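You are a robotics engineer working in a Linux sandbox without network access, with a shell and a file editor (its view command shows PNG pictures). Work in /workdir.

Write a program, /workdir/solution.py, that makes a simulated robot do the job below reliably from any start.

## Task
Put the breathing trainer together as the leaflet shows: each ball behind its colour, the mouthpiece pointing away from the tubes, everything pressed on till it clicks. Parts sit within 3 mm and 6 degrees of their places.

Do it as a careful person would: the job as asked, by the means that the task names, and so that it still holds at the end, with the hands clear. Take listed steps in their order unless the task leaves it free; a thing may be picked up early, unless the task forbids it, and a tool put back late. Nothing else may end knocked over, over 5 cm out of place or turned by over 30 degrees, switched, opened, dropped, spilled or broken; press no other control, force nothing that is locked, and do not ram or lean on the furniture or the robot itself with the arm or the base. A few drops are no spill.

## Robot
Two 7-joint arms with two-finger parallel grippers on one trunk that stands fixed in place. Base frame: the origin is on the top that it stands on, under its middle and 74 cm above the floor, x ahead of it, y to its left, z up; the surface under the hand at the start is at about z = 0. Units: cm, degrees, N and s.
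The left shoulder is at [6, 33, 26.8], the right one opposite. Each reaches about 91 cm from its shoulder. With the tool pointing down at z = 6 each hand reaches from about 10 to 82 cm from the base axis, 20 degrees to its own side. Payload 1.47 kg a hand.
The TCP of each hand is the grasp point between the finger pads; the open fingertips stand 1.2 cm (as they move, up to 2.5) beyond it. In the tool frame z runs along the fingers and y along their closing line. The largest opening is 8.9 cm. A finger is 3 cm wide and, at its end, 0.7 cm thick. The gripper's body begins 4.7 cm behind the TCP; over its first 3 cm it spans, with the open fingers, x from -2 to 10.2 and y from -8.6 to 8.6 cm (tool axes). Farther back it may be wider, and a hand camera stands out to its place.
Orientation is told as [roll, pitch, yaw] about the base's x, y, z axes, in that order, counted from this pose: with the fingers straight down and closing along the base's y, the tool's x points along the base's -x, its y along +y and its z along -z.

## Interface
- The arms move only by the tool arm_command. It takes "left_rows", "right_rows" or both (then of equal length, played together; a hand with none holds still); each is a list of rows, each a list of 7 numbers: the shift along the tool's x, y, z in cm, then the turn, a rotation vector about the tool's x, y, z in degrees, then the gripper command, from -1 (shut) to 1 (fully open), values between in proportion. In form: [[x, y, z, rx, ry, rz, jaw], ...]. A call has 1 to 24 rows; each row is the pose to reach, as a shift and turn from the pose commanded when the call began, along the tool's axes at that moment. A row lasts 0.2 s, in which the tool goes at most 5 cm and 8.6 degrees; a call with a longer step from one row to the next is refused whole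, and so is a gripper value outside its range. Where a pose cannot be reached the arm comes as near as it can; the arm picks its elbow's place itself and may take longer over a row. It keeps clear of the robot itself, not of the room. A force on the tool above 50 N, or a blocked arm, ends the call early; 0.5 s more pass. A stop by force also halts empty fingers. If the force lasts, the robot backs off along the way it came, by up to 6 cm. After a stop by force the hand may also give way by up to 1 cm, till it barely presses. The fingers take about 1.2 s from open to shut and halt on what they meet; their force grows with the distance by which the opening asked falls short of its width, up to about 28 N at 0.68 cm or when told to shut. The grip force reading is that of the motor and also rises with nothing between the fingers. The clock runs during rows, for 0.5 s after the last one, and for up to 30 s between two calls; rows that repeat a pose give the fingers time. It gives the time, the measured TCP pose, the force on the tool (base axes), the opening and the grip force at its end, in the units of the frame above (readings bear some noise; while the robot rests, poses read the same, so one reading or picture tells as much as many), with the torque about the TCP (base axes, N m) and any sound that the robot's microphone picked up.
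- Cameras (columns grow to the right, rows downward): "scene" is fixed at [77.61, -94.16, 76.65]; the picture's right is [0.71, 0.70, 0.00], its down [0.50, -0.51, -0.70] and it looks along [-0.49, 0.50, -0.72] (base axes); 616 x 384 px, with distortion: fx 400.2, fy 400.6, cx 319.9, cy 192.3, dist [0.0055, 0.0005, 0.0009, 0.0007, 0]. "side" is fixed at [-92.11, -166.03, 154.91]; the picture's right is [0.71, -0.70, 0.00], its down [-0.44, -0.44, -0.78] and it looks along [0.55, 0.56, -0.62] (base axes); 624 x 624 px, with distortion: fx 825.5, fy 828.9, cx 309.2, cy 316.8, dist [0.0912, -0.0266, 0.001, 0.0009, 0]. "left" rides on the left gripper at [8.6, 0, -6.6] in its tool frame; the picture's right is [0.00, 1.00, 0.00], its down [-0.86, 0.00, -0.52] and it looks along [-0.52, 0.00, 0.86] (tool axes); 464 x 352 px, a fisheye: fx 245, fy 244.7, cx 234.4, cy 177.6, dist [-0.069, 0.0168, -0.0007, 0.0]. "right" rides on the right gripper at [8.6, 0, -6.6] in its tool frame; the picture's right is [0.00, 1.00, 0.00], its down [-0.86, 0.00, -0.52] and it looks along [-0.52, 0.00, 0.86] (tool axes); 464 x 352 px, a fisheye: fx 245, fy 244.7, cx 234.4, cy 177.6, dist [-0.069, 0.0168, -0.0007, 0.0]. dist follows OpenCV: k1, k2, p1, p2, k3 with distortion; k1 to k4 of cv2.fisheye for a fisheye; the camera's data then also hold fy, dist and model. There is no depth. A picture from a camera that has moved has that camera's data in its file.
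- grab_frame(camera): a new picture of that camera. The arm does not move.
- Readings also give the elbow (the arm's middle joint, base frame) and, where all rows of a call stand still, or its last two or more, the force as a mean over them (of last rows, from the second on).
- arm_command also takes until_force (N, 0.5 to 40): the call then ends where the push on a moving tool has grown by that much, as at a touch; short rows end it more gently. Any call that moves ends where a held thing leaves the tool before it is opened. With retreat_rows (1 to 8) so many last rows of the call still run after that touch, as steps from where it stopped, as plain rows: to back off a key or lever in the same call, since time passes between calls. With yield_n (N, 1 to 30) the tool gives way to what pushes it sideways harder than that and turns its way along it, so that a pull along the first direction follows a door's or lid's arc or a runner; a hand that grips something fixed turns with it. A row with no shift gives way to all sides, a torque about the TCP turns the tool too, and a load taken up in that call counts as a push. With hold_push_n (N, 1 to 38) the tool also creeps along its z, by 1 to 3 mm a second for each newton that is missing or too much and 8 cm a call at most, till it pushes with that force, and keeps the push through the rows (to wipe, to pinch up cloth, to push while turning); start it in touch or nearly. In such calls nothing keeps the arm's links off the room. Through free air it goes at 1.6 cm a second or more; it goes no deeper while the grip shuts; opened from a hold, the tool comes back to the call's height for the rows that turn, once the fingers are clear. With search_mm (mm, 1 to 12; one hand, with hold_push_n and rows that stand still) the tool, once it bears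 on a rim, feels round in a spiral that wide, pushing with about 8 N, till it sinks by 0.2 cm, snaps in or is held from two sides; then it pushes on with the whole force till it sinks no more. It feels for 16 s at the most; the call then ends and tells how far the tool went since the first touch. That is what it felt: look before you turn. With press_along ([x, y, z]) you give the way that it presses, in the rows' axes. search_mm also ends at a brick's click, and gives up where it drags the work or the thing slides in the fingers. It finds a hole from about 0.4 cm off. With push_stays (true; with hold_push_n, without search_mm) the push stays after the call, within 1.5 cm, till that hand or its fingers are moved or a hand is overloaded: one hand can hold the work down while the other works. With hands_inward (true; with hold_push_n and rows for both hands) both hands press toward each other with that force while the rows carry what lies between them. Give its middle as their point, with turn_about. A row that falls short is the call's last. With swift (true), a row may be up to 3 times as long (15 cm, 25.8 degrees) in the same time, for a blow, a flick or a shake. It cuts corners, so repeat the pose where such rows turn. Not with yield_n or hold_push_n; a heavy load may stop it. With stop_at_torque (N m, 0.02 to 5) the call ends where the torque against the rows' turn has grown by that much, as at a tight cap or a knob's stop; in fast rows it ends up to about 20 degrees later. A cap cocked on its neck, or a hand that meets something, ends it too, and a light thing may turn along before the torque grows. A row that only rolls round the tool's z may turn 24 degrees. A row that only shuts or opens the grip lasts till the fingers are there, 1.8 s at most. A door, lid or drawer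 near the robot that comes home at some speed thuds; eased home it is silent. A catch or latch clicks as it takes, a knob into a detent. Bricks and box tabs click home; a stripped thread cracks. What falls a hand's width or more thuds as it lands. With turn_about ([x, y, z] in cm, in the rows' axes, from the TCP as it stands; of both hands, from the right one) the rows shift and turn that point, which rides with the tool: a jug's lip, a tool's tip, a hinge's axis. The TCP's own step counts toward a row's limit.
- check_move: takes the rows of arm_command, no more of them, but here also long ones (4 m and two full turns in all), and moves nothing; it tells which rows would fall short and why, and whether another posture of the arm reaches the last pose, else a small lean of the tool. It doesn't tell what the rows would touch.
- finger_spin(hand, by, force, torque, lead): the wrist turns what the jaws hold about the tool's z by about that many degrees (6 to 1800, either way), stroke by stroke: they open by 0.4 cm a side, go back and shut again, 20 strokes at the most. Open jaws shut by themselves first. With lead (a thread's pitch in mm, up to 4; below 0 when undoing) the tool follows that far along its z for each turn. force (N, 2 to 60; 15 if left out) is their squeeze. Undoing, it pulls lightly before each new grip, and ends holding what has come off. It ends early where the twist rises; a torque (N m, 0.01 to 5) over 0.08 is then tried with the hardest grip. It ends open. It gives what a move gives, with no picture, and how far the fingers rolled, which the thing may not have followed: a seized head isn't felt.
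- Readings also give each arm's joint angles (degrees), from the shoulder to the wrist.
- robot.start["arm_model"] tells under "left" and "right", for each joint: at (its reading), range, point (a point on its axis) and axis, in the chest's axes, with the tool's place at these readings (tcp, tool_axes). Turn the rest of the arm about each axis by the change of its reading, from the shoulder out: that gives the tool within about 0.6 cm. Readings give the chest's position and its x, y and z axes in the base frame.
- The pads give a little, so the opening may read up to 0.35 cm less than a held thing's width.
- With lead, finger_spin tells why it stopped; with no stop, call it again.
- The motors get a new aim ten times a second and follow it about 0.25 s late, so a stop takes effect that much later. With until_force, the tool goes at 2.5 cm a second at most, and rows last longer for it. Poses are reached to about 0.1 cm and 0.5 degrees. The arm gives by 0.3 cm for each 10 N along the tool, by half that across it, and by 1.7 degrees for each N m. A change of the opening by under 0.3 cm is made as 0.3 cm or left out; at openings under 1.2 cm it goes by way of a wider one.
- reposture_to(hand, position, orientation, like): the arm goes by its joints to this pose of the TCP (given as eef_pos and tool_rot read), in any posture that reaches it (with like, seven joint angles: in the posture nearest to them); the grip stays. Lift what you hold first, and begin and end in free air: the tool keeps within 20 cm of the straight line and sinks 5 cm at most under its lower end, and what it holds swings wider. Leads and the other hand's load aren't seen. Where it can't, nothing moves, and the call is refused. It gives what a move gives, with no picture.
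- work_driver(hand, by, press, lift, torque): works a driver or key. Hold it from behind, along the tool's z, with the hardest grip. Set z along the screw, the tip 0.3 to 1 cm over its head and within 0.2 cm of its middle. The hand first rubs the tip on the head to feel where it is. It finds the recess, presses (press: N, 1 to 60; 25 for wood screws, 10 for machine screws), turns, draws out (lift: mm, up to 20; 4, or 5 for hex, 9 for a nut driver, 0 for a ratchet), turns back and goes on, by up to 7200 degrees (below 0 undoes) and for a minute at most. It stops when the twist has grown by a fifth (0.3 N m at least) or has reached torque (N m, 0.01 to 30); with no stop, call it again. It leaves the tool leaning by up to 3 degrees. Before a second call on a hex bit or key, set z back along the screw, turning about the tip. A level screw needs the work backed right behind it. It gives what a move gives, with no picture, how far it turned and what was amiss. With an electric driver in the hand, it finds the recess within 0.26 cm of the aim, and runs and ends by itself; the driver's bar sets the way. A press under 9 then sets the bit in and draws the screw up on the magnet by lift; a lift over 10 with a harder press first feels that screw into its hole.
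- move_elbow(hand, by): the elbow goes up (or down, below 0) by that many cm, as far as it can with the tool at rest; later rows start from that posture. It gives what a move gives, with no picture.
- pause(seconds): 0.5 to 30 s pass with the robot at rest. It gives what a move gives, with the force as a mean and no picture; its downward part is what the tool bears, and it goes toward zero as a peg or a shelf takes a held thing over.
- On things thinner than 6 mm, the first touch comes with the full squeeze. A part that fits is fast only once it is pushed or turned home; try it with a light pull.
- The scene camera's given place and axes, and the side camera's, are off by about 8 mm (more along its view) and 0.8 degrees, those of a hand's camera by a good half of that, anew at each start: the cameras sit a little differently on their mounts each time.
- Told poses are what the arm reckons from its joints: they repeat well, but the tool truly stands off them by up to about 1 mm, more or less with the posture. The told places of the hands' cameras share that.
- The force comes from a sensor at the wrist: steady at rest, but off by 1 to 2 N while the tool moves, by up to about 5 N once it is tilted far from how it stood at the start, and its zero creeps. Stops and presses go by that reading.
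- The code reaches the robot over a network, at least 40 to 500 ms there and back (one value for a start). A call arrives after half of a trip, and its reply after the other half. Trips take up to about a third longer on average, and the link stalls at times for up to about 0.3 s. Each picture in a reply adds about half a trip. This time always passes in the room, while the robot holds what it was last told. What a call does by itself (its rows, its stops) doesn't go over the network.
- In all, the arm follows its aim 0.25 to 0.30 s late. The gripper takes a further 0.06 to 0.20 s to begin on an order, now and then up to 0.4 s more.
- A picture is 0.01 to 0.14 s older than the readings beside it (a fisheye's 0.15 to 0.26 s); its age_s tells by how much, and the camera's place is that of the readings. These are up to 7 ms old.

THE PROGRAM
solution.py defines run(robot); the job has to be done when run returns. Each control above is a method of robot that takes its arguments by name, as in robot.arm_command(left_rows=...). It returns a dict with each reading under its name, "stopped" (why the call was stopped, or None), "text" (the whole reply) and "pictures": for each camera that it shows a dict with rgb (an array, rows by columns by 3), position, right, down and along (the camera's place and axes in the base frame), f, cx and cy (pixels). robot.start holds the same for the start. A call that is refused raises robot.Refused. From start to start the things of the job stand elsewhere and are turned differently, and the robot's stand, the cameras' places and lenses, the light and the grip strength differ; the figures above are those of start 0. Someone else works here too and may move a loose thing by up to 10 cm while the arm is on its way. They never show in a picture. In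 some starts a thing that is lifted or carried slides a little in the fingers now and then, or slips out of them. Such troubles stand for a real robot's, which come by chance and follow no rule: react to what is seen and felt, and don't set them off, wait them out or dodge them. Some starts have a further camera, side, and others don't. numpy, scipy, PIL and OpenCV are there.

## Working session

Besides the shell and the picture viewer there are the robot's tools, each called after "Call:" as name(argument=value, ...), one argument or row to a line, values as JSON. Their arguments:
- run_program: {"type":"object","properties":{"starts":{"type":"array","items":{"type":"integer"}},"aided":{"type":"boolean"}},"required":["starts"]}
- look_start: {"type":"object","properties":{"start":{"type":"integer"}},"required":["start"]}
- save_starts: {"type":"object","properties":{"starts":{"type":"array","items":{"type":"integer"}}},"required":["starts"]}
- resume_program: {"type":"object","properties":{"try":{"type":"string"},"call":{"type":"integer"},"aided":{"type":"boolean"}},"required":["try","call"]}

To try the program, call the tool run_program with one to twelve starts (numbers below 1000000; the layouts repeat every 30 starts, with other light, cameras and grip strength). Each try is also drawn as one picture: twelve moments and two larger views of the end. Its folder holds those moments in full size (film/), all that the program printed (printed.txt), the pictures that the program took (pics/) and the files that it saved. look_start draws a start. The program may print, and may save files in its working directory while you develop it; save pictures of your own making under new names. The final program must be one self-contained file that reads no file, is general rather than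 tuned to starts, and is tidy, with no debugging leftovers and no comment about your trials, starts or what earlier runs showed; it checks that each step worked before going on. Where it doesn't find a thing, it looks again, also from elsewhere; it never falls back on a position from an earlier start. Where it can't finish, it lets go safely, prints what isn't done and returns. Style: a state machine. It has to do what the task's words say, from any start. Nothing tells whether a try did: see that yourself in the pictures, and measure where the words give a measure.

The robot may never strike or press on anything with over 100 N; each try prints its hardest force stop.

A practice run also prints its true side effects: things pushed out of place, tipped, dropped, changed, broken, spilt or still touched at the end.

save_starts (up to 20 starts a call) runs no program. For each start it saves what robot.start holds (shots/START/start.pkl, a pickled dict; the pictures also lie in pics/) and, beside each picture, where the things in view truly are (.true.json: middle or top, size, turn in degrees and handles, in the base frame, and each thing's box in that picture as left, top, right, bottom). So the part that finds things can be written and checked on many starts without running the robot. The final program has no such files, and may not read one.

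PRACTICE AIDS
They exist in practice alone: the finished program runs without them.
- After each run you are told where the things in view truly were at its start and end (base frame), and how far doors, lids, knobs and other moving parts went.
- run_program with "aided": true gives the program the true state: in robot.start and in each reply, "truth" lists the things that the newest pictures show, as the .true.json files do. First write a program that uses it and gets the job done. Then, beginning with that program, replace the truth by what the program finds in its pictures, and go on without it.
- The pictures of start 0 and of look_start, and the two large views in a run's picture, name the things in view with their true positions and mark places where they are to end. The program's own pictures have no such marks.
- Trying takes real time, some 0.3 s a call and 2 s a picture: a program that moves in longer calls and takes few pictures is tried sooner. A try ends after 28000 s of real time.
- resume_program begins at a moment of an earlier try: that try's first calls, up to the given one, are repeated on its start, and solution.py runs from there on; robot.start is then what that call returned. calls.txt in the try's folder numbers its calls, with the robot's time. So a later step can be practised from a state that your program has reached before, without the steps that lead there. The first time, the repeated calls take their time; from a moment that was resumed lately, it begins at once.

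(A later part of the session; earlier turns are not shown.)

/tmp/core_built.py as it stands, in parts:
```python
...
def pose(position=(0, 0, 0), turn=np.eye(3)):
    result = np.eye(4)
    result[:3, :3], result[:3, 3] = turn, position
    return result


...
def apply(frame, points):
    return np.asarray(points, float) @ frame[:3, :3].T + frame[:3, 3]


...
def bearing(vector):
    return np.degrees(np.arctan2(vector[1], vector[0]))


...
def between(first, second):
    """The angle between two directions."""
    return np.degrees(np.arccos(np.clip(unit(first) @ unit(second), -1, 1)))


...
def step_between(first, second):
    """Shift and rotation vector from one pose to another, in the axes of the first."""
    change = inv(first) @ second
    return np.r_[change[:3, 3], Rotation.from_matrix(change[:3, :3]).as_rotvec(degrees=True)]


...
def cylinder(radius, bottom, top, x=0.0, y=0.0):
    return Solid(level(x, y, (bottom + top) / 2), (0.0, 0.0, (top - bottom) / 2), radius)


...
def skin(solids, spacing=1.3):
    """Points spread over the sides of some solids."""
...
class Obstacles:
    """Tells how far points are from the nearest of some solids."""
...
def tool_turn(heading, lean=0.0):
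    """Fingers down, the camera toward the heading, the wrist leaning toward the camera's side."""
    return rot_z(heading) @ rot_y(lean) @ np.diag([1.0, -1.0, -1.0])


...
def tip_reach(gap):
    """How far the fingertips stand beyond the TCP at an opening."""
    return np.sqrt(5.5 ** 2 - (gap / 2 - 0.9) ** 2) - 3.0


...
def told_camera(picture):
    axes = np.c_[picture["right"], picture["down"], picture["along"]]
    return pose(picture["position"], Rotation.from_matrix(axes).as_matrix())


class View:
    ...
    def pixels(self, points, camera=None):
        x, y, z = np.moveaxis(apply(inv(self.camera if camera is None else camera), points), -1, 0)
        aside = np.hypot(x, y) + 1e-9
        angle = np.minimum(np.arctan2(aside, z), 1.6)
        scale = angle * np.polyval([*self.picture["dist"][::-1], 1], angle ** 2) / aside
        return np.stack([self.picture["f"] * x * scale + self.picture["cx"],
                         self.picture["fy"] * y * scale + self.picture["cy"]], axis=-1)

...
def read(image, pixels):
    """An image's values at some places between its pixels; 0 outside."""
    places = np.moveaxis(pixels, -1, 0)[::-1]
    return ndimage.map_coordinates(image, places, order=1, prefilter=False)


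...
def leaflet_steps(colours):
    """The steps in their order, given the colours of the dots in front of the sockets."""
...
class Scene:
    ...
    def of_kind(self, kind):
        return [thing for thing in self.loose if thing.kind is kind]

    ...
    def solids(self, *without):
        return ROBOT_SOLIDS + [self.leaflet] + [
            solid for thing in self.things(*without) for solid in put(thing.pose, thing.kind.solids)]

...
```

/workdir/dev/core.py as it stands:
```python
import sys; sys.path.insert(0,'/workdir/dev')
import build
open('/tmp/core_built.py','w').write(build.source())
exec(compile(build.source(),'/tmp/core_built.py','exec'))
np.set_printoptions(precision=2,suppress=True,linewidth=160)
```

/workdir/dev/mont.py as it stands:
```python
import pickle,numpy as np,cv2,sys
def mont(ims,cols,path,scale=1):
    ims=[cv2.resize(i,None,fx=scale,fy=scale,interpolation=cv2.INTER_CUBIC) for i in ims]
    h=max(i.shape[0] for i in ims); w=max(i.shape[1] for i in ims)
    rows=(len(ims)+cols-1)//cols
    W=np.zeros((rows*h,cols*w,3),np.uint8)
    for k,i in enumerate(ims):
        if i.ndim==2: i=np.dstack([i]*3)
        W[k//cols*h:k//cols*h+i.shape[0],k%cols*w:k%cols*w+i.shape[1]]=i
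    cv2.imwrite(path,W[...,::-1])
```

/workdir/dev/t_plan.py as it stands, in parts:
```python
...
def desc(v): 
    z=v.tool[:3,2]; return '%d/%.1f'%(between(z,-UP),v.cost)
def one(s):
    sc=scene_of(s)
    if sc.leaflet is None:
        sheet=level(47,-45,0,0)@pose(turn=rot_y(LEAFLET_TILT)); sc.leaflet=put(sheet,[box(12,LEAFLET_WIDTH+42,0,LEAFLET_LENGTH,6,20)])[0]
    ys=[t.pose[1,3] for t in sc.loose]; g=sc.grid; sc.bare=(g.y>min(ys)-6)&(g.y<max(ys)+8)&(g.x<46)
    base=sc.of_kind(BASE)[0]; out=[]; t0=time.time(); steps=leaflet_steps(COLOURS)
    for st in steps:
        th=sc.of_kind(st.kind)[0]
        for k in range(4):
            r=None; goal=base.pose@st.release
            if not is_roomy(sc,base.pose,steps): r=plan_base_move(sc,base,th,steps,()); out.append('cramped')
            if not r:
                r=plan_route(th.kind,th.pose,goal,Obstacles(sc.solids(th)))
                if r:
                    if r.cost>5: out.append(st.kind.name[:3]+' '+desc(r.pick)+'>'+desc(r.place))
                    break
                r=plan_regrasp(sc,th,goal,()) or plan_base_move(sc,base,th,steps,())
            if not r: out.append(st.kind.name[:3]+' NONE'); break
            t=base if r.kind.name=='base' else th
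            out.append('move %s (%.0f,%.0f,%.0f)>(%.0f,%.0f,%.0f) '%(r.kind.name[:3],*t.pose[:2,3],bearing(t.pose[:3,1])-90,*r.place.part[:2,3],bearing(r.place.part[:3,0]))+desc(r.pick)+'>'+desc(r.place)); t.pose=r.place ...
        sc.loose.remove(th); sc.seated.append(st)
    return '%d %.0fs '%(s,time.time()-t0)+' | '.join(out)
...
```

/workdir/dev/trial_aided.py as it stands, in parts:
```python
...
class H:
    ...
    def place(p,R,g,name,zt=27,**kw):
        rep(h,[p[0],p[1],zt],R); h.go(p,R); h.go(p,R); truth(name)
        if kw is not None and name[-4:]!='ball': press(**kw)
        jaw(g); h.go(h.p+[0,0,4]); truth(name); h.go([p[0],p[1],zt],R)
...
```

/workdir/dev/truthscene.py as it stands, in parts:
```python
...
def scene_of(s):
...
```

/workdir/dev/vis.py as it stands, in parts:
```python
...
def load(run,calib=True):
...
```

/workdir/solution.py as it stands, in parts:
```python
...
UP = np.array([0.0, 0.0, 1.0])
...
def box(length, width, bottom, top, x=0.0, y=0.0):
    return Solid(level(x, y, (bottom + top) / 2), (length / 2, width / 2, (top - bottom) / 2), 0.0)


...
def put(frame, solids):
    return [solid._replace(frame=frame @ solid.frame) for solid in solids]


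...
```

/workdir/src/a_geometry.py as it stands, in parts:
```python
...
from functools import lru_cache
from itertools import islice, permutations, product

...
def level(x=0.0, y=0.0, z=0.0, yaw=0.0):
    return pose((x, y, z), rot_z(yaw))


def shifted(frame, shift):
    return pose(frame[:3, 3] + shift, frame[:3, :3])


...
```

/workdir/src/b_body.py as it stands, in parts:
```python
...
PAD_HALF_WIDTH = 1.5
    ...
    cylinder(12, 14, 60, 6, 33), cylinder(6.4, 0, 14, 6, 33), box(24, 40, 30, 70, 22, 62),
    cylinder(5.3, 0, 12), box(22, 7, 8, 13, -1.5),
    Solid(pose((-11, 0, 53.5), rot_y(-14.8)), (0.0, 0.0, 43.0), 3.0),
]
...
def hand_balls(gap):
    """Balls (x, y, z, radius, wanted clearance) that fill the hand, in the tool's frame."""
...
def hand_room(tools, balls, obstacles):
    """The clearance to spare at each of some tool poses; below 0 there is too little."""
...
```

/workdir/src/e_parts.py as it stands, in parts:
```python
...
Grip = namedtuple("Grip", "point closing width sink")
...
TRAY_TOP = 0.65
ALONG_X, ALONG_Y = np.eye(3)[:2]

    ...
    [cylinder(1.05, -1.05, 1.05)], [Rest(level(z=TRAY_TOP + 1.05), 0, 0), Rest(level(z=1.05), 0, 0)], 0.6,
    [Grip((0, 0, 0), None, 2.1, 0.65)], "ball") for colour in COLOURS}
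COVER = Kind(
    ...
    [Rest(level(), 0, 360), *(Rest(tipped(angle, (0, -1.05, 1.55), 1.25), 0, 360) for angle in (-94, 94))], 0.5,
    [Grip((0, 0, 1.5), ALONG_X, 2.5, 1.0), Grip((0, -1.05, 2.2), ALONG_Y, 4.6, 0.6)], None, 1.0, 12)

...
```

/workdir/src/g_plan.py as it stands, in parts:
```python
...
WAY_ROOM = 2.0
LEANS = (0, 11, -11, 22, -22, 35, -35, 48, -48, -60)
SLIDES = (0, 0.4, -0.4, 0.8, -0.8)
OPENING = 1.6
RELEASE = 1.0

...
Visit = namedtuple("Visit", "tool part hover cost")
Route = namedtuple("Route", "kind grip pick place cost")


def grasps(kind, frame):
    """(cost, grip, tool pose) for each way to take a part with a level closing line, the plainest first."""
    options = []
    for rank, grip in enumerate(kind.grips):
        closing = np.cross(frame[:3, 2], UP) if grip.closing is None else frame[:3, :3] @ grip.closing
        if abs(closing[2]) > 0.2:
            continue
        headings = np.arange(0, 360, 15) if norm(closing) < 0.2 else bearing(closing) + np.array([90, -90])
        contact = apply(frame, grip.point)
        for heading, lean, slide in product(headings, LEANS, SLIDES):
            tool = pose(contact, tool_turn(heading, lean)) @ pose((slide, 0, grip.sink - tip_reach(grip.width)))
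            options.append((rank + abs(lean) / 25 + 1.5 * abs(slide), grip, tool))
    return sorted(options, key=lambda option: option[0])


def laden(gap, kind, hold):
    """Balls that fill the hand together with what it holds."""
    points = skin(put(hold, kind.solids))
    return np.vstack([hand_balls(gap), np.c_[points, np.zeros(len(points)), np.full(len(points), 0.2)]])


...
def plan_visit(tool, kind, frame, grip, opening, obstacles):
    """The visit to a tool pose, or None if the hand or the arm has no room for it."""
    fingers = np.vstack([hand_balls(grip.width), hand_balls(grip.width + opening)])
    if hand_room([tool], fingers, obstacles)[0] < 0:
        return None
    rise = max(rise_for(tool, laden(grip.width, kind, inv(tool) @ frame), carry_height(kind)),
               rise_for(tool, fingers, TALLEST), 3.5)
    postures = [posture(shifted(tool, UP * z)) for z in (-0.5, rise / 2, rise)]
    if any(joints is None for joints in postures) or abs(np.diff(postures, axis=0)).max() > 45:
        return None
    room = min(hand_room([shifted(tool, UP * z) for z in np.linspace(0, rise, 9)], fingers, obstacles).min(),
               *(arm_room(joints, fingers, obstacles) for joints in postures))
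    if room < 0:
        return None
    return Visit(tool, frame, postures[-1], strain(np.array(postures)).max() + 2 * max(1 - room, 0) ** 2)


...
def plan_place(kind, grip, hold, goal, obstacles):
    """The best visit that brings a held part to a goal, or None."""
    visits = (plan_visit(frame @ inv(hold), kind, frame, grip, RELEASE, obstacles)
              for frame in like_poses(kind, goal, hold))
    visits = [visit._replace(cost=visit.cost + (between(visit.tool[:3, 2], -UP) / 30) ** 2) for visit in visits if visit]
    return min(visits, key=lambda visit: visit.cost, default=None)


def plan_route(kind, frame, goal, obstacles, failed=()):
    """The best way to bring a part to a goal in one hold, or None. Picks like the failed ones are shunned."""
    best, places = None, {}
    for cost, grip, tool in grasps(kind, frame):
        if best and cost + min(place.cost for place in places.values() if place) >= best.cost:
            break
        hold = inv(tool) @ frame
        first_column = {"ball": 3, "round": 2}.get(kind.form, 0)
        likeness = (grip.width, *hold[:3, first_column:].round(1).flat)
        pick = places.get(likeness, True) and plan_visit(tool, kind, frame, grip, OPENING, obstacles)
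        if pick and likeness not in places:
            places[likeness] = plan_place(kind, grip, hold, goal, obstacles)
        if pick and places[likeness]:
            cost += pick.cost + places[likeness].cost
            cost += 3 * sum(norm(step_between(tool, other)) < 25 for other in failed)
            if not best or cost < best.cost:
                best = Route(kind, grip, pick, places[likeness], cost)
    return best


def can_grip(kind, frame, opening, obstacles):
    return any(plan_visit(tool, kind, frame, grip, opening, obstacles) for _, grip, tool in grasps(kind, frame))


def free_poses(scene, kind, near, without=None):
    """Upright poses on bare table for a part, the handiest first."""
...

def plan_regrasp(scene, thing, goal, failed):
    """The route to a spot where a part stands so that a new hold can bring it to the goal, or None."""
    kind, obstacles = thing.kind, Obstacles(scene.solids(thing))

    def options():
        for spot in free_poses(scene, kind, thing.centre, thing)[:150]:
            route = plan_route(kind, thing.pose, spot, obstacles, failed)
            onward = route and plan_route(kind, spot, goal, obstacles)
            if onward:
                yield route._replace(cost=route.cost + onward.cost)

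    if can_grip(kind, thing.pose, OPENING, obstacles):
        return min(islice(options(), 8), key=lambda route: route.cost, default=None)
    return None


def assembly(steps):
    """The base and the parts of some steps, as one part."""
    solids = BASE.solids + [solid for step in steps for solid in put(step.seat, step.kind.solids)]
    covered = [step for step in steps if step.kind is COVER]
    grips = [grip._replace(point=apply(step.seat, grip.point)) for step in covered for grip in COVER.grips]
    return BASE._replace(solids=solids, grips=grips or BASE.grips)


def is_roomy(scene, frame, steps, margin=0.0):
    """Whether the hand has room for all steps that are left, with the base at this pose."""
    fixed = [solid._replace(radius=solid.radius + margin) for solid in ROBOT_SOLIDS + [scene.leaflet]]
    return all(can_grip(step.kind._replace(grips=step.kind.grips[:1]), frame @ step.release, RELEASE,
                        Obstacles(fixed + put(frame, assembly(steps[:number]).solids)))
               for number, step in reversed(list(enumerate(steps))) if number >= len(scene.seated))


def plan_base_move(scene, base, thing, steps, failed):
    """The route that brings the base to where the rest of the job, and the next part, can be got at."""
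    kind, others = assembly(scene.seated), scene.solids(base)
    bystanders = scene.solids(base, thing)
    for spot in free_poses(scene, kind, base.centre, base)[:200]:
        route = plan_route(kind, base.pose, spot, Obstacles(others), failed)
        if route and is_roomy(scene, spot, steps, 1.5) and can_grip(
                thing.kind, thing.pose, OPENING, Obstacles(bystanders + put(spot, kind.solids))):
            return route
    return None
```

View /workdir/pics/t.png

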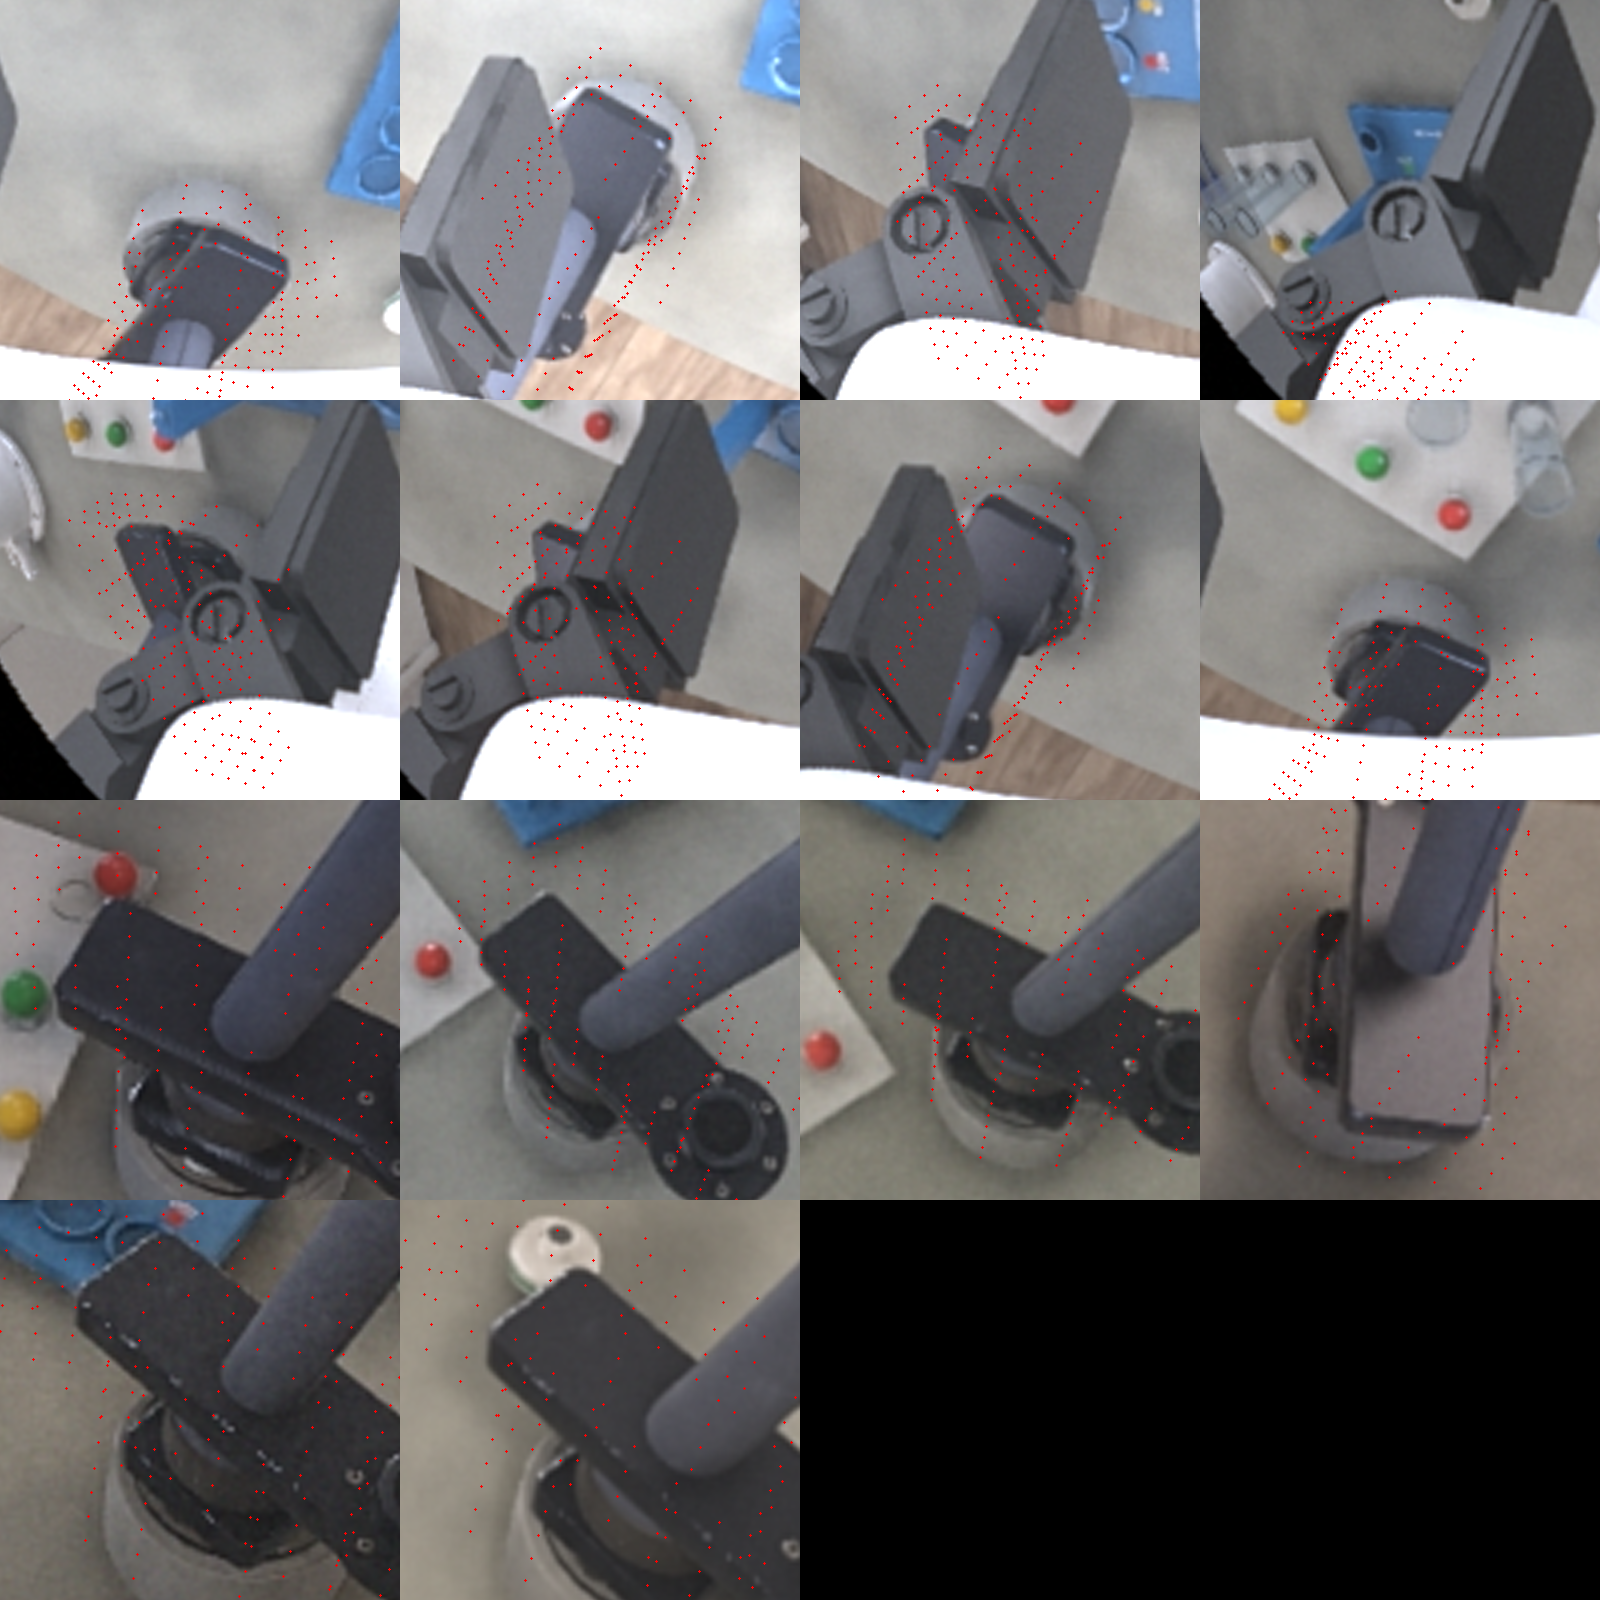

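```bash
cd /workdir/dev && cat > t.py <<'E'
from vis import *
import json
from scipy.optimize import least_squares
obs=[]
for run,k,L,R in (('011_start62',0,(212,232),(288,268)),('011_start62',1,(190,90),(270,139)),('011_start35',4,(188,100),(273,145)),('011_start35',5,(207,232),(289,272))):
    V,l=load(run); v=V[k]; c=v.pixels(np.array([0,0,6.])); x,y=(c*3).astype(int); o=np.array([np.clip(x-200,0,464*3-400),np.clip(y-200,0,352*3-400)])
    obs.append((lambda P,v=v,o=o:(v.pixels(P)*3+1-o),L,R))
for s,L,R in ((22,(57,185),(112,100)),(5,(82,142),(148,93)),(15,(90,168),(137,105)),(2,(78,105),(165,30)),(7,(89,135),(180,68))):
    j=json.load(open(f'/workdir/shots/{s}/pics/000_scene.json')); C=inv(told_camera(j))
    def proj(P,C=C,j=j):
        q=apply(C,P); return (q[...,:2]/q[...,2:]*j['f']+[j['cx'],j['cy']])*4+1.5
    x,y=proj(np.array([2,0,8.])).astype(int); im=cv2.imread(f'/workdir/shots/{s}/pics/000_scene.png'); o=np.array([np.clip(x-200,0,im.shape[1]*4-400),np.clip(y-200,0,im.shape[0]*4-400)])
    obs.append((lambda P,proj=proj,o=o:proj(P)-o,L,R))
for sel in (obs[:4],obs[4:],obs):
  for i in (1,2):
    r=least_squares(lambda p:np.concatenate([o[0](p)-o[i] for o in sel]),[8,0,11.]); print(r.x,r.fun.round())
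E
python3 t.py
```

```text
[7.16 2.91 8.8 ] [-1. -0. -2.  6. -0. -4.  4. -2.]
[ 7.62 -1.89  9.65] [ 2.  1.  0.  4. -3. -2.  1. -4.]
[ 6.58  2.86 10.99] [  9. -15.  23.   8.   7.  15.  -8.  15. -21. -20.]
[ 5.76 -0.62 13.13] [ 16. -19.  18.  10.   8.  11. -12.  20. -23. -22.]
[7.18 2.44 9.54] [  5.  10.   2.  15.   3.   5.  10.   9.   1. -12.  21.   6.  -1.  15. -14.  24. -29. -15.]
[ 7.12 -2.34  9.6 ] [  4.   9.   4.  16.   1.  10.   3.   4.   4. -18.  22.   2.  -4.   2. -16.  36. -32. -13.]
```

```bash
cd /workdir && python3 - <<'E'
p='/workdir/src/b_body.py'; s=open(p).read()
s=s.replace("cylinder(5.3, 0, 12), box(22, 7, 8, 13, -1.5),","cylinder(5.2, 0, 7.5), box(22, 5.2, 7, 10.2, -3.6),").replace("(0.0, 0.0, 43.0), 3.0)","(0.0, 0.0, 45.0), 2.4)")
open(p,'w').write(s)
p='/workdir/src/g_plan.py'; s=open(p).read()
s=s.replace('''    fingers = np.vstack([hand_balls(grip.width), hand_balls(grip.width + opening)])
    if hand_room([tool], fingers, obstacles)[0] < 0:''','''    fingers = np.vstack([hand_balls(grip.width), hand_balls(grip.width + opening)])
    if between(tool[:3, 2], -UP) > MOST_LEAN or hand_room([tool], fingers, obstacles)[0] < 0:''')
s=s.replace("SLIDES =","MOST_LEAN = 62\nSLIDES =")
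open(p,'w').write(s)
E
cd dev; cat > t.py <<'E'
from truthscene import *
for s,name in ((5,'red'),(15,'red'),(22,'red'),(22,'yellow'),(22,'green')):
    sc=scene_of(s); sc.loose=[t for t in sc.loose if t.kind is not TUBE]
    th=sc.of_kind(BALLS[name])[0]; O=Obstacles(sc.solids(th)); print(s,name,th.pose[:3,3]); n=0
    R=[]
    for c,g,tool in grasps(th.kind,th.pose):
        v=plan_visit(tool,th.kind,th.pose,g,OPENING,O)
        if v: R.append((c+v.cost,between(tool[:3,2],-UP),bearing(tool[:3,0]),v.hover))
    R.sort(key=lambda r:r[0]); print(len(R),R[:2])
E
python3 t.py
```

```text
5 red [11.2  2.4  1.7]
86 [(np.float64(1.0178300941486782), np.float64(0.00011459665254114654), np.float64(29.999999999999996), array([ 82.8 , -19.02,  -1.1 , 142.85,  -0.43,  56.17,  52.  ])), (np.float64(1.0178300941486789), np.float64(0.00011459665254114654), np.float64(0.0), array([ 82.8 , -19.02,  -1.1 , 142.85,  -0.43,  56.17,  82.  ]))]
15 red [10.1  4.4  1.7]
77 [(np.float64(0.9454830743813429), np.float64(0.00011459665254114654), np.float64(29.999999999999996), array([ 84.77, -15.26,  -0.98, 139.51,  -0.31,  55.75,  54.  ])), (np.float64(0.9454830743813429), np.float64(0.00011459665254114654), np.float64(59.99999999999999), array([ 84.77, -15.26,  -0.98, 139.51,  -0.31,  55.75,  24.  ]))]
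22 red [10.2 -8.6  1.7]
208 [(np.float64(1.4614110118062655), np.float64(0.00011459665254114654), np.float64(0.0), array([ 79.88, -45.3 ,   0.33, 160.49,   0.26,  64.81,  80.  ])), (np.float64(1.4614110118062655), np.float64(0.00011459665254114654), np.float64(90.0), array([ 79.88, -45.3 ,   0.33, 160.49,   0.26,  64.81, -10.  ]))]
22 yellow [8.3 3.9 1.7]
5 [(np.float64(2.4095045991009036), np.float64(11.000000000589534), np.float64(45.0), array([ 83.93,  -9.19,  -1.58, 132.39,   7.03,  65.74,  34.  ])), (np.float64(2.7612836779111434), np.float64(11.000000000589534), np.float64(59.99999999999999), array([ 88.49,  -8.02,  -4.67, 130.92,   4.11,  67.2 ,  22.  ]))]
22 green [10.9 -1.2  1.7]
58 [(np.float64(1.093130894854161), np.float64(0.00011459665254114654), np.float64(-14.999999999999996), array([ 80.68, -26.79,   0.53, 149.08,   0.28,  57.71,  96.  ])), (np.float64(1.2807988960169094), np.float64(0.00011459665254114654), np.float64(0.0), array([ 83.02, -26.8 ,  -1.68, 149.07,  -0.89,  57.72,  82.  ]))]
```

```bash
cd /workdir && python3 - <<'E'
p='/workdir/src/g_plan.py'; s=open(p).read()
a=s.index('def plan_regrasp'); b=s.index('def assembly')
s=s[:a]+'''def plan_regrasp(scene, thing, goal, failed):
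    """The route to a spot from which a new hold can bring a part to the goal, or a step nearer to that."""
    kind, obstacles = thing.kind, Obstacles(scene.solids(thing))
    if not can_grip(kind, thing.pose, OPENING, obstacles):
        return None
    spots = free_poses(scene, kind, thing.centre, thing)[:96]

    def ways_to_stand(frame, spots):
        for spot in spots:
            route = plan_route(kind, frame, spot, obstacles, failed)
            onward = route and plan_route(kind, spot, goal, obstacles)
            if onward:
                yield route._replace(cost=route.cost + onward.cost)

    def ways_to_turn():
        for spot, turn in zip(spots, cycle((0, 90, 180, 270) if kind.form else (0,))):
            lying = level(*spot[:2, 3], 0, bearing(spot[:3, 0]) + turn) @ shifted(thing.pose, thing.centre * (-1, -1, 0))
            route = plan_route(kind, thing.pose, lying, obstacles, failed)
            onward = route and cheapest(ways_to_stand(lying, spots[:12]), 3)
            if onward:
                yield route._replace(cost=route.cost + onward.cost)

    return cheapest(ways_to_stand(thing.pose, spots), 8) or cheapest(ways_to_turn(), 4)


def cheapest(options, count=None):
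    return min(islice(options, count), key=lambda option: option.cost, default=None)


'''+s[b:]
s=s.replace('''    visits = [visit._replace(cost=visit.cost + (between(visit.tool[:3, 2], -UP) / 30) ** 2) for visit in visits if visit]
    return min(visits, key=lambda visit: visit.cost, default=None)''','''    return cheapest(visit._replace(cost=visit.cost + (between(visit.tool[:3, 2], -UP) / 30) ** 2)
                    for visit in visits if visit)''')
s=s.rstrip()+'''


def plan_next(scene, thing, steps, failed):
    """What to move next, by which route, and whether that ends in the part's seat; None if nothing helps."""
    base = scene.of_kind(BASE)[0]
    goal = base.pose @ steps[len(scene.seated)].release
    obstacles = Obstacles(scene.solids(thing))
    if not (is_roomy(scene, base.pose, steps) and can_grip(thing.kind, thing.pose, OPENING, obstacles)):
        route = plan_base_move(scene, base, thing, steps, failed)
        if route:
            return Plan(base, route, False)
    route = plan_route(thing.kind, thing.pose, goal, obstacles, failed)
    if not route or between(route.place.tool[:3, 2], -UP) > 40:
        detour = plan_regrasp(scene, thing, goal, failed)
        if detour and not (route and thing.pose[2, 2] > 0.95):
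            return Plan(thing, detour, False)
    return route and Plan(thing, route, True)


'''
s=s.replace('''Route = namedtuple("Route", "kind grip pick place cost")
''','''Route = namedtuple("Route", "kind grip pick place cost")
Plan = namedtuple("Plan", "thing route to_seat")
''')
open(p,'w').write(s)
p='/workdir/src/a_geometry.py'; s=open(p).read()
s=s.replace("import islice","import cycle, islice")
open(p,'w').write(s)
p='/workdir/dev/t_plan.py'; s=open(p).read()
a=s.index("            r=None; goal"); b=s.index("            out.append('move")
s=s[:a]+'''            P=plan_next(sc,th,steps,())
            if not P: out.append(st.kind.name[:3]+' NONE'); break
            t,r=P.thing,P.route
            if P.to_seat:
                if r.cost>5: out.append(st.kind.name[:3]+' '+desc(r.pick)+'>'+desc(r.place))
                break
'''+s[b:]
open(p,'w').write(s)
E
cd dev; export OMP_NUM_THREADS=1 OPENBLAS_NUM_THREADS=1; timeout 560 python3 t_plan.py
```

```text
0 69s move mou (23,-75,-251)>(16,-59,-41) 0/0.0>0/0.3 | move mou (16,-59,-221)>(18,-60,-90) 60/2.1>34/1.5
1 7s 
2 115s move mou (15,-22,-181)>(29,-23,59) 22/0.6>22/0.7 | move mou (29,-23,-121)>(30,-21,60) 60/2.2>34/1.6
3 11s 
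4 7s 
5 123s mou NONE
6 7s 
7 177s move mou (23,-18,-88)>(33,-19,-88) 0/2.0>0/0.8 | move mou (33,-19,-268)>(33,-21,0) 60/2.7>34/1.5
8 12s move mou (25,-69,54)>(18,-63,-60) 60/1.1>34/1.5
9 14s red 22/1.8>11/1.8
10 7s 
11 12s move mou (25,-74,-153)>(21,-60,-60) 60/1.3>34/1.5
12 5s 
13 72s move mou (23,-72,-259)>(21,-58,-79) 0/0.9>0/0.2 | move mou (21,-58,-259)>(18,-60,-90) 60/2.1>34/1.5
14 8s move mou (17,-72,-218)>(15,-63,-90) 60/1.5>34/1.5
15 13s move mou (15,-40,-39)>(36,-36,-30) 35/0.1>35/2.1
16 69s cov NONE
17 16s 
18 14s 
19 66s move bas (24,-40,-149)>(24,-39,90) 35/0.2>35/2.1 | move mou (18,-57,-133)>(26,-52,-73) 0/2.5>0/0.2 | move mou (26,-52,-253)>(27,-54,30) 60/1.9>34/1.8
20 5s 
21 57s move mou (23,-63,-15)>(20,-58,-75) 0/0.5>0/0.2 | move mou (20,-58,-255)>(21,-60,-60) 60/2.2>34/1.5
```

```bash
cd /workdir && python3 - <<'E'
p='/workdir/src/g_plan.py'; s=open(p).read()
s=s.replace('''LEANS = (0, 11, -11, 22, -22, 35, -35, 48, -48, -60)
MOST_LEAN = 62
SLIDES = (0, 0.4, -0.4, 0.8, -0.8)
''','''LEANS = (0, 11, -11, 22, -22, 34, -34, 46, -46, -58)
MOST_LEAN = 62
MOST_SLIDE = 0.9
''')
a=s.index('def grasps'); b=s.index('def laden')
s=s[:a]+'''def slides(lean, sink, height):
    """How far off the pads' middle to take a point so that their low corner stays less than a height under it."""
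    if not lean:
        return 0.0, 0.6, -0.6
    angle = np.radians(abs(lean))
    least = max(PAD_HALF_WIDTH + (sink * np.cos(angle) - height) / np.sin(angle), 0)
    return [-np.sign(lean) * slide for slide in (least, least + 0.4) if slide < MOST_SLIDE]


def grasps(kind, frame):
    """(cost, grip, tool pose) for each way to take a part with a level closing line, the plainest first."""
    options, bottom = [], max(skin(put(frame, kind.solids))[:, 2].min(), 0)
    for rank, grip in enumerate(kind.grips):
        closing = np.cross(frame[:3, 2], UP) if grip.closing is None else frame[:3, :3] @ grip.closing
        if abs(closing[2]) > 0.2:
            continue
        headings = np.arange(0, 360, 15) if norm(closing) < 0.2 else bearing(closing) + np.array([90, -90])
        contact = apply(frame, grip.point)
        for lean in LEANS:
            for heading, slide in product(headings, slides(lean, grip.sink, contact[2] - bottom - 0.16)):
                tool = pose(contact, tool_turn(heading, lean)) @ pose((slide, 0, grip.sink - tip_reach(grip.width)))
                options.append((rank + abs(lean) / 25 + 1.5 * abs(slide), grip, tool))
    return sorted(options, key=lambda option: option[0])


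'''+s[b:]
a=s.index('def plan_route'); b=s.index('def can_grip')
s=s[:a]+'''def plan_picks(kind, frame, obstacles, failed=()):
    """The best pick for each different hold, as routes without a place. Picks like the failed ones are shunned."""
    best = {}
    for cost, grip, tool in grasps(kind, frame):
        first_column = {"ball": 3, "round": 2}.get(kind.form, 0)
        likeness = (grip.width, *(inv(tool) @ frame)[:3, first_column:].round(1).flat)
        pick = plan_visit(tool, kind, frame, grip, OPENING, obstacles)
        if pick:
            cost += pick.cost + 3 * sum(norm(step_between(tool, other)) < 25 for other in failed)
            if likeness not in best or cost < best[likeness].cost:
                best[likeness] = Route(kind, grip, pick, None, cost)
    return sorted(best.values(), key=lambda route: route.cost)


def plan_route(picks, goal, obstacles):
    """The best way to go on from one of the picks to a goal, or None."""
    best = None
    for route in picks:
        if best and route.cost >= best.cost:
            break
        place = plan_place(route.kind, route.grip, inv(route.pick.tool) @ route.pick.part, goal, obstacles)
        if place and (not best or route.cost + place.cost < best.cost):
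            best = route._replace(place=place, cost=route.cost + place.cost)
    return best


'''+s[b:]
a=s.index('def plan_regrasp'); b=s.index('def cheapest')
s=s[:a]+'''def plan_regrasp(scene, thing, picks, goal):
    """The route to a spot from which a new hold can bring a part to the goal, or a step nearer to that."""
    kind, obstacles = thing.kind, Obstacles(scene.solids(thing))
    spots = free_poses(scene, kind, thing.centre, thing)[:96]

    def ways_to_stand(picks, spots):
        for spot in spots:
            route = plan_route(picks, spot, obstacles)
            onward = route and plan_route(plan_picks(kind, spot, obstacles), goal, obstacles)
            if onward:
                yield route._replace(cost=route.cost + onward.cost)

    def ways_to_turn():
        for spot, turn in zip(spots, cycle((0, 90, 180, 270) if kind.form else (0,))):
            lying = level(*spot[:2, 3], 0, bearing(spot[:3, 0]) + turn) @ shifted(thing.pose, thing.centre * (-1, -1, 0))
            route = plan_route(picks, lying, obstacles)
            onward = route and cheapest(ways_to_stand(plan_picks(kind, lying, obstacles), spots[:12]), 2)
            if onward:
                yield route._replace(cost=route.cost + onward.cost)

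    return cheapest(ways_to_stand(picks, spots), 6) or cheapest(ways_to_turn(), 5)


'''+s[b:]
s=s.replace('''    kind, others = assembly(scene.seated), scene.solids(base)
    bystanders = scene.solids(base, thing)
    for spot in free_poses(scene, kind, base.centre, base)[:200]:
        route = plan_route(kind, base.pose, spot, Obstacles(others), failed)
''','''    kind, obstacles, bystanders = assembly(scene.seated), Obstacles(scene.solids(base)), scene.solids(base, thing)
    picks = plan_picks(kind, base.pose, obstacles, failed)
    for spot in free_poses(scene, kind, base.centre, base)[:300]:
        route = plan_route(picks, spot, obstacles)
''')
s=s.replace('''    if not (is_roomy(scene, base.pose, steps) and can_grip(thing.kind, thing.pose, OPENING, obstacles)):
''','''    picks = plan_picks(thing.kind, thing.pose, obstacles, failed)
    if not (picks and is_roomy(scene, base.pose, steps)):
''').replace("route = plan_route(thing.kind, thing.pose, goal, obstacles, failed)","route = plan_route(picks, goal, obstacles)").replace("plan_regrasp(scene, thing, goal, failed)","plan_regrasp(scene, thing, picks, goal)")
open(p,'w').write(s)
p='/workdir/src/e_parts.py'; s=open(p).read()
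s=s.replace("ALONG_X, ALONG_Y = np.eye(3)[:2]","ALONG_X, ALONG_Y, ALONG_Z = np.eye(3)")
s=s.replace("Grip((0, -1.05, 2.2), ALONG_Y, 4.6, 0.6)],","Grip((0, -1.05, 2.2), ALONG_Y, 4.6, 0.6),\n     Grip((0, 0, 1.5), ALONG_Z, 3.1, 0.6)],").replace("None, 2.1, 0.65)","None, 2.1, 0.6)")
open(p,'w').write(s)
E
cd dev; export OMP_NUM_THREADS=1 OPENBLAS_NUM_THREADS=1; timeout 560 python3 t_plan.py
```

```text
0 13s move mou (23,-75,-251)>(18,-60,-90) 34/0.1>60/6.1
1 13s 
2 10s move mou (15,-22,-181)>(27,-18,60) 34/0.3>60/6.2
3 11s 
4 9s 
5 19s move mou (13,-42,-77)>(37,-34,-107) 34/1.9>34/1.6 | move mou (37,-34,73)>(36,-36,-30) 58/2.0>36/1.7
6 9s 
7 25s move mou (23,-18,-88)>(31,-22,32) 11/0.8>11/0.5 | move mou (31,-22,-148)>(33,-21,30) 58/3.1>36/1.7
8 13s move mou (25,-69,54)>(18,-63,30) 58/1.1>36/1.9
9 11s red 22/2.0>11/1.8
10 9s 
11 10s move mou (25,-74,-153)>(21,-60,-60) 58/1.3>36/1.6
12 10s 
13 12s move mou (23,-72,-259)>(18,-60,-90) 34/0.1>60/6.1
14 13s move mou (17,-72,-218)>(15,-63,-90) 58/1.5>36/1.6
15 14s move mou (15,-40,-39)>(36,-36,-30) 34/0.1>34/2.0
16 34s cov NONE
17 12s 
18 15s 
19 30s move bas (24,-40,-149)>(24,-39,90) 34/0.2>34/2.0 | move mou (18,-57,-133)>(23,-55,-133) 0/0.6>0/0.3 | move mou (23,-55,47)>(27,-54,-30) 34/0.3>60/6.2
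20 15s 
21 21s move mou (23,-63,-15)>(20,-58,-75) 0/0.5>0/0.2 | move mou (20,-58,-255)>(21,-60,-60) 58/2.2>36/1.6
```

```bash
cd /workdir && sed -i 's/^LEANS = .*/LEANS = (0, 11, -11, 22, -22, 31, -31, 40, -40, -52, -58)/' src/g_plan.py && cd dev && cat > t.py <<'E'
from truthscene import *
import time
sc=scene_of(22); steps=leaflet_steps(COLOURS); base=sc.of_kind(BASE)[0]
ys=[t.pose[1,3] for t in sc.loose]; g=sc.grid; sc.bare=(g.y>min(ys)-6)&(g.y<max(ys)+8)&(g.x<46)
print(is_roomy(sc,base.pose,steps))
for st in steps:
    th=sc.of_kind(st.kind)[0]; O=Obstacles(sc.solids(th)); t0=time.time()
    P=plan_picks(th.kind,th.pose,O); r=plan_route(P,base.pose@st.release,O); print(st.name,len(P),r and r.cost,'%.1f'%(time.time()-t0),flush=True)
    sc.loose.remove(th); sc.seated.append(st)
E
timeout 200 python3 t.py
```

```text
True
tube behind the red dot 46 0.37691150990618644 4.5
tube behind the yellow dot 46 0.10260467437422324 3.8
tube behind the green dot 46 0.38522580615372753 4.4
red ball 7 2.2267973206673535 1.6
yellow ball 2 3.132979398242534 0.9
green ball 7 1.873554751227318 0.7
cover 10 1.10486321199311 0.1
filter 18 None 1.6
mouthpiece 28 None 0.2
```

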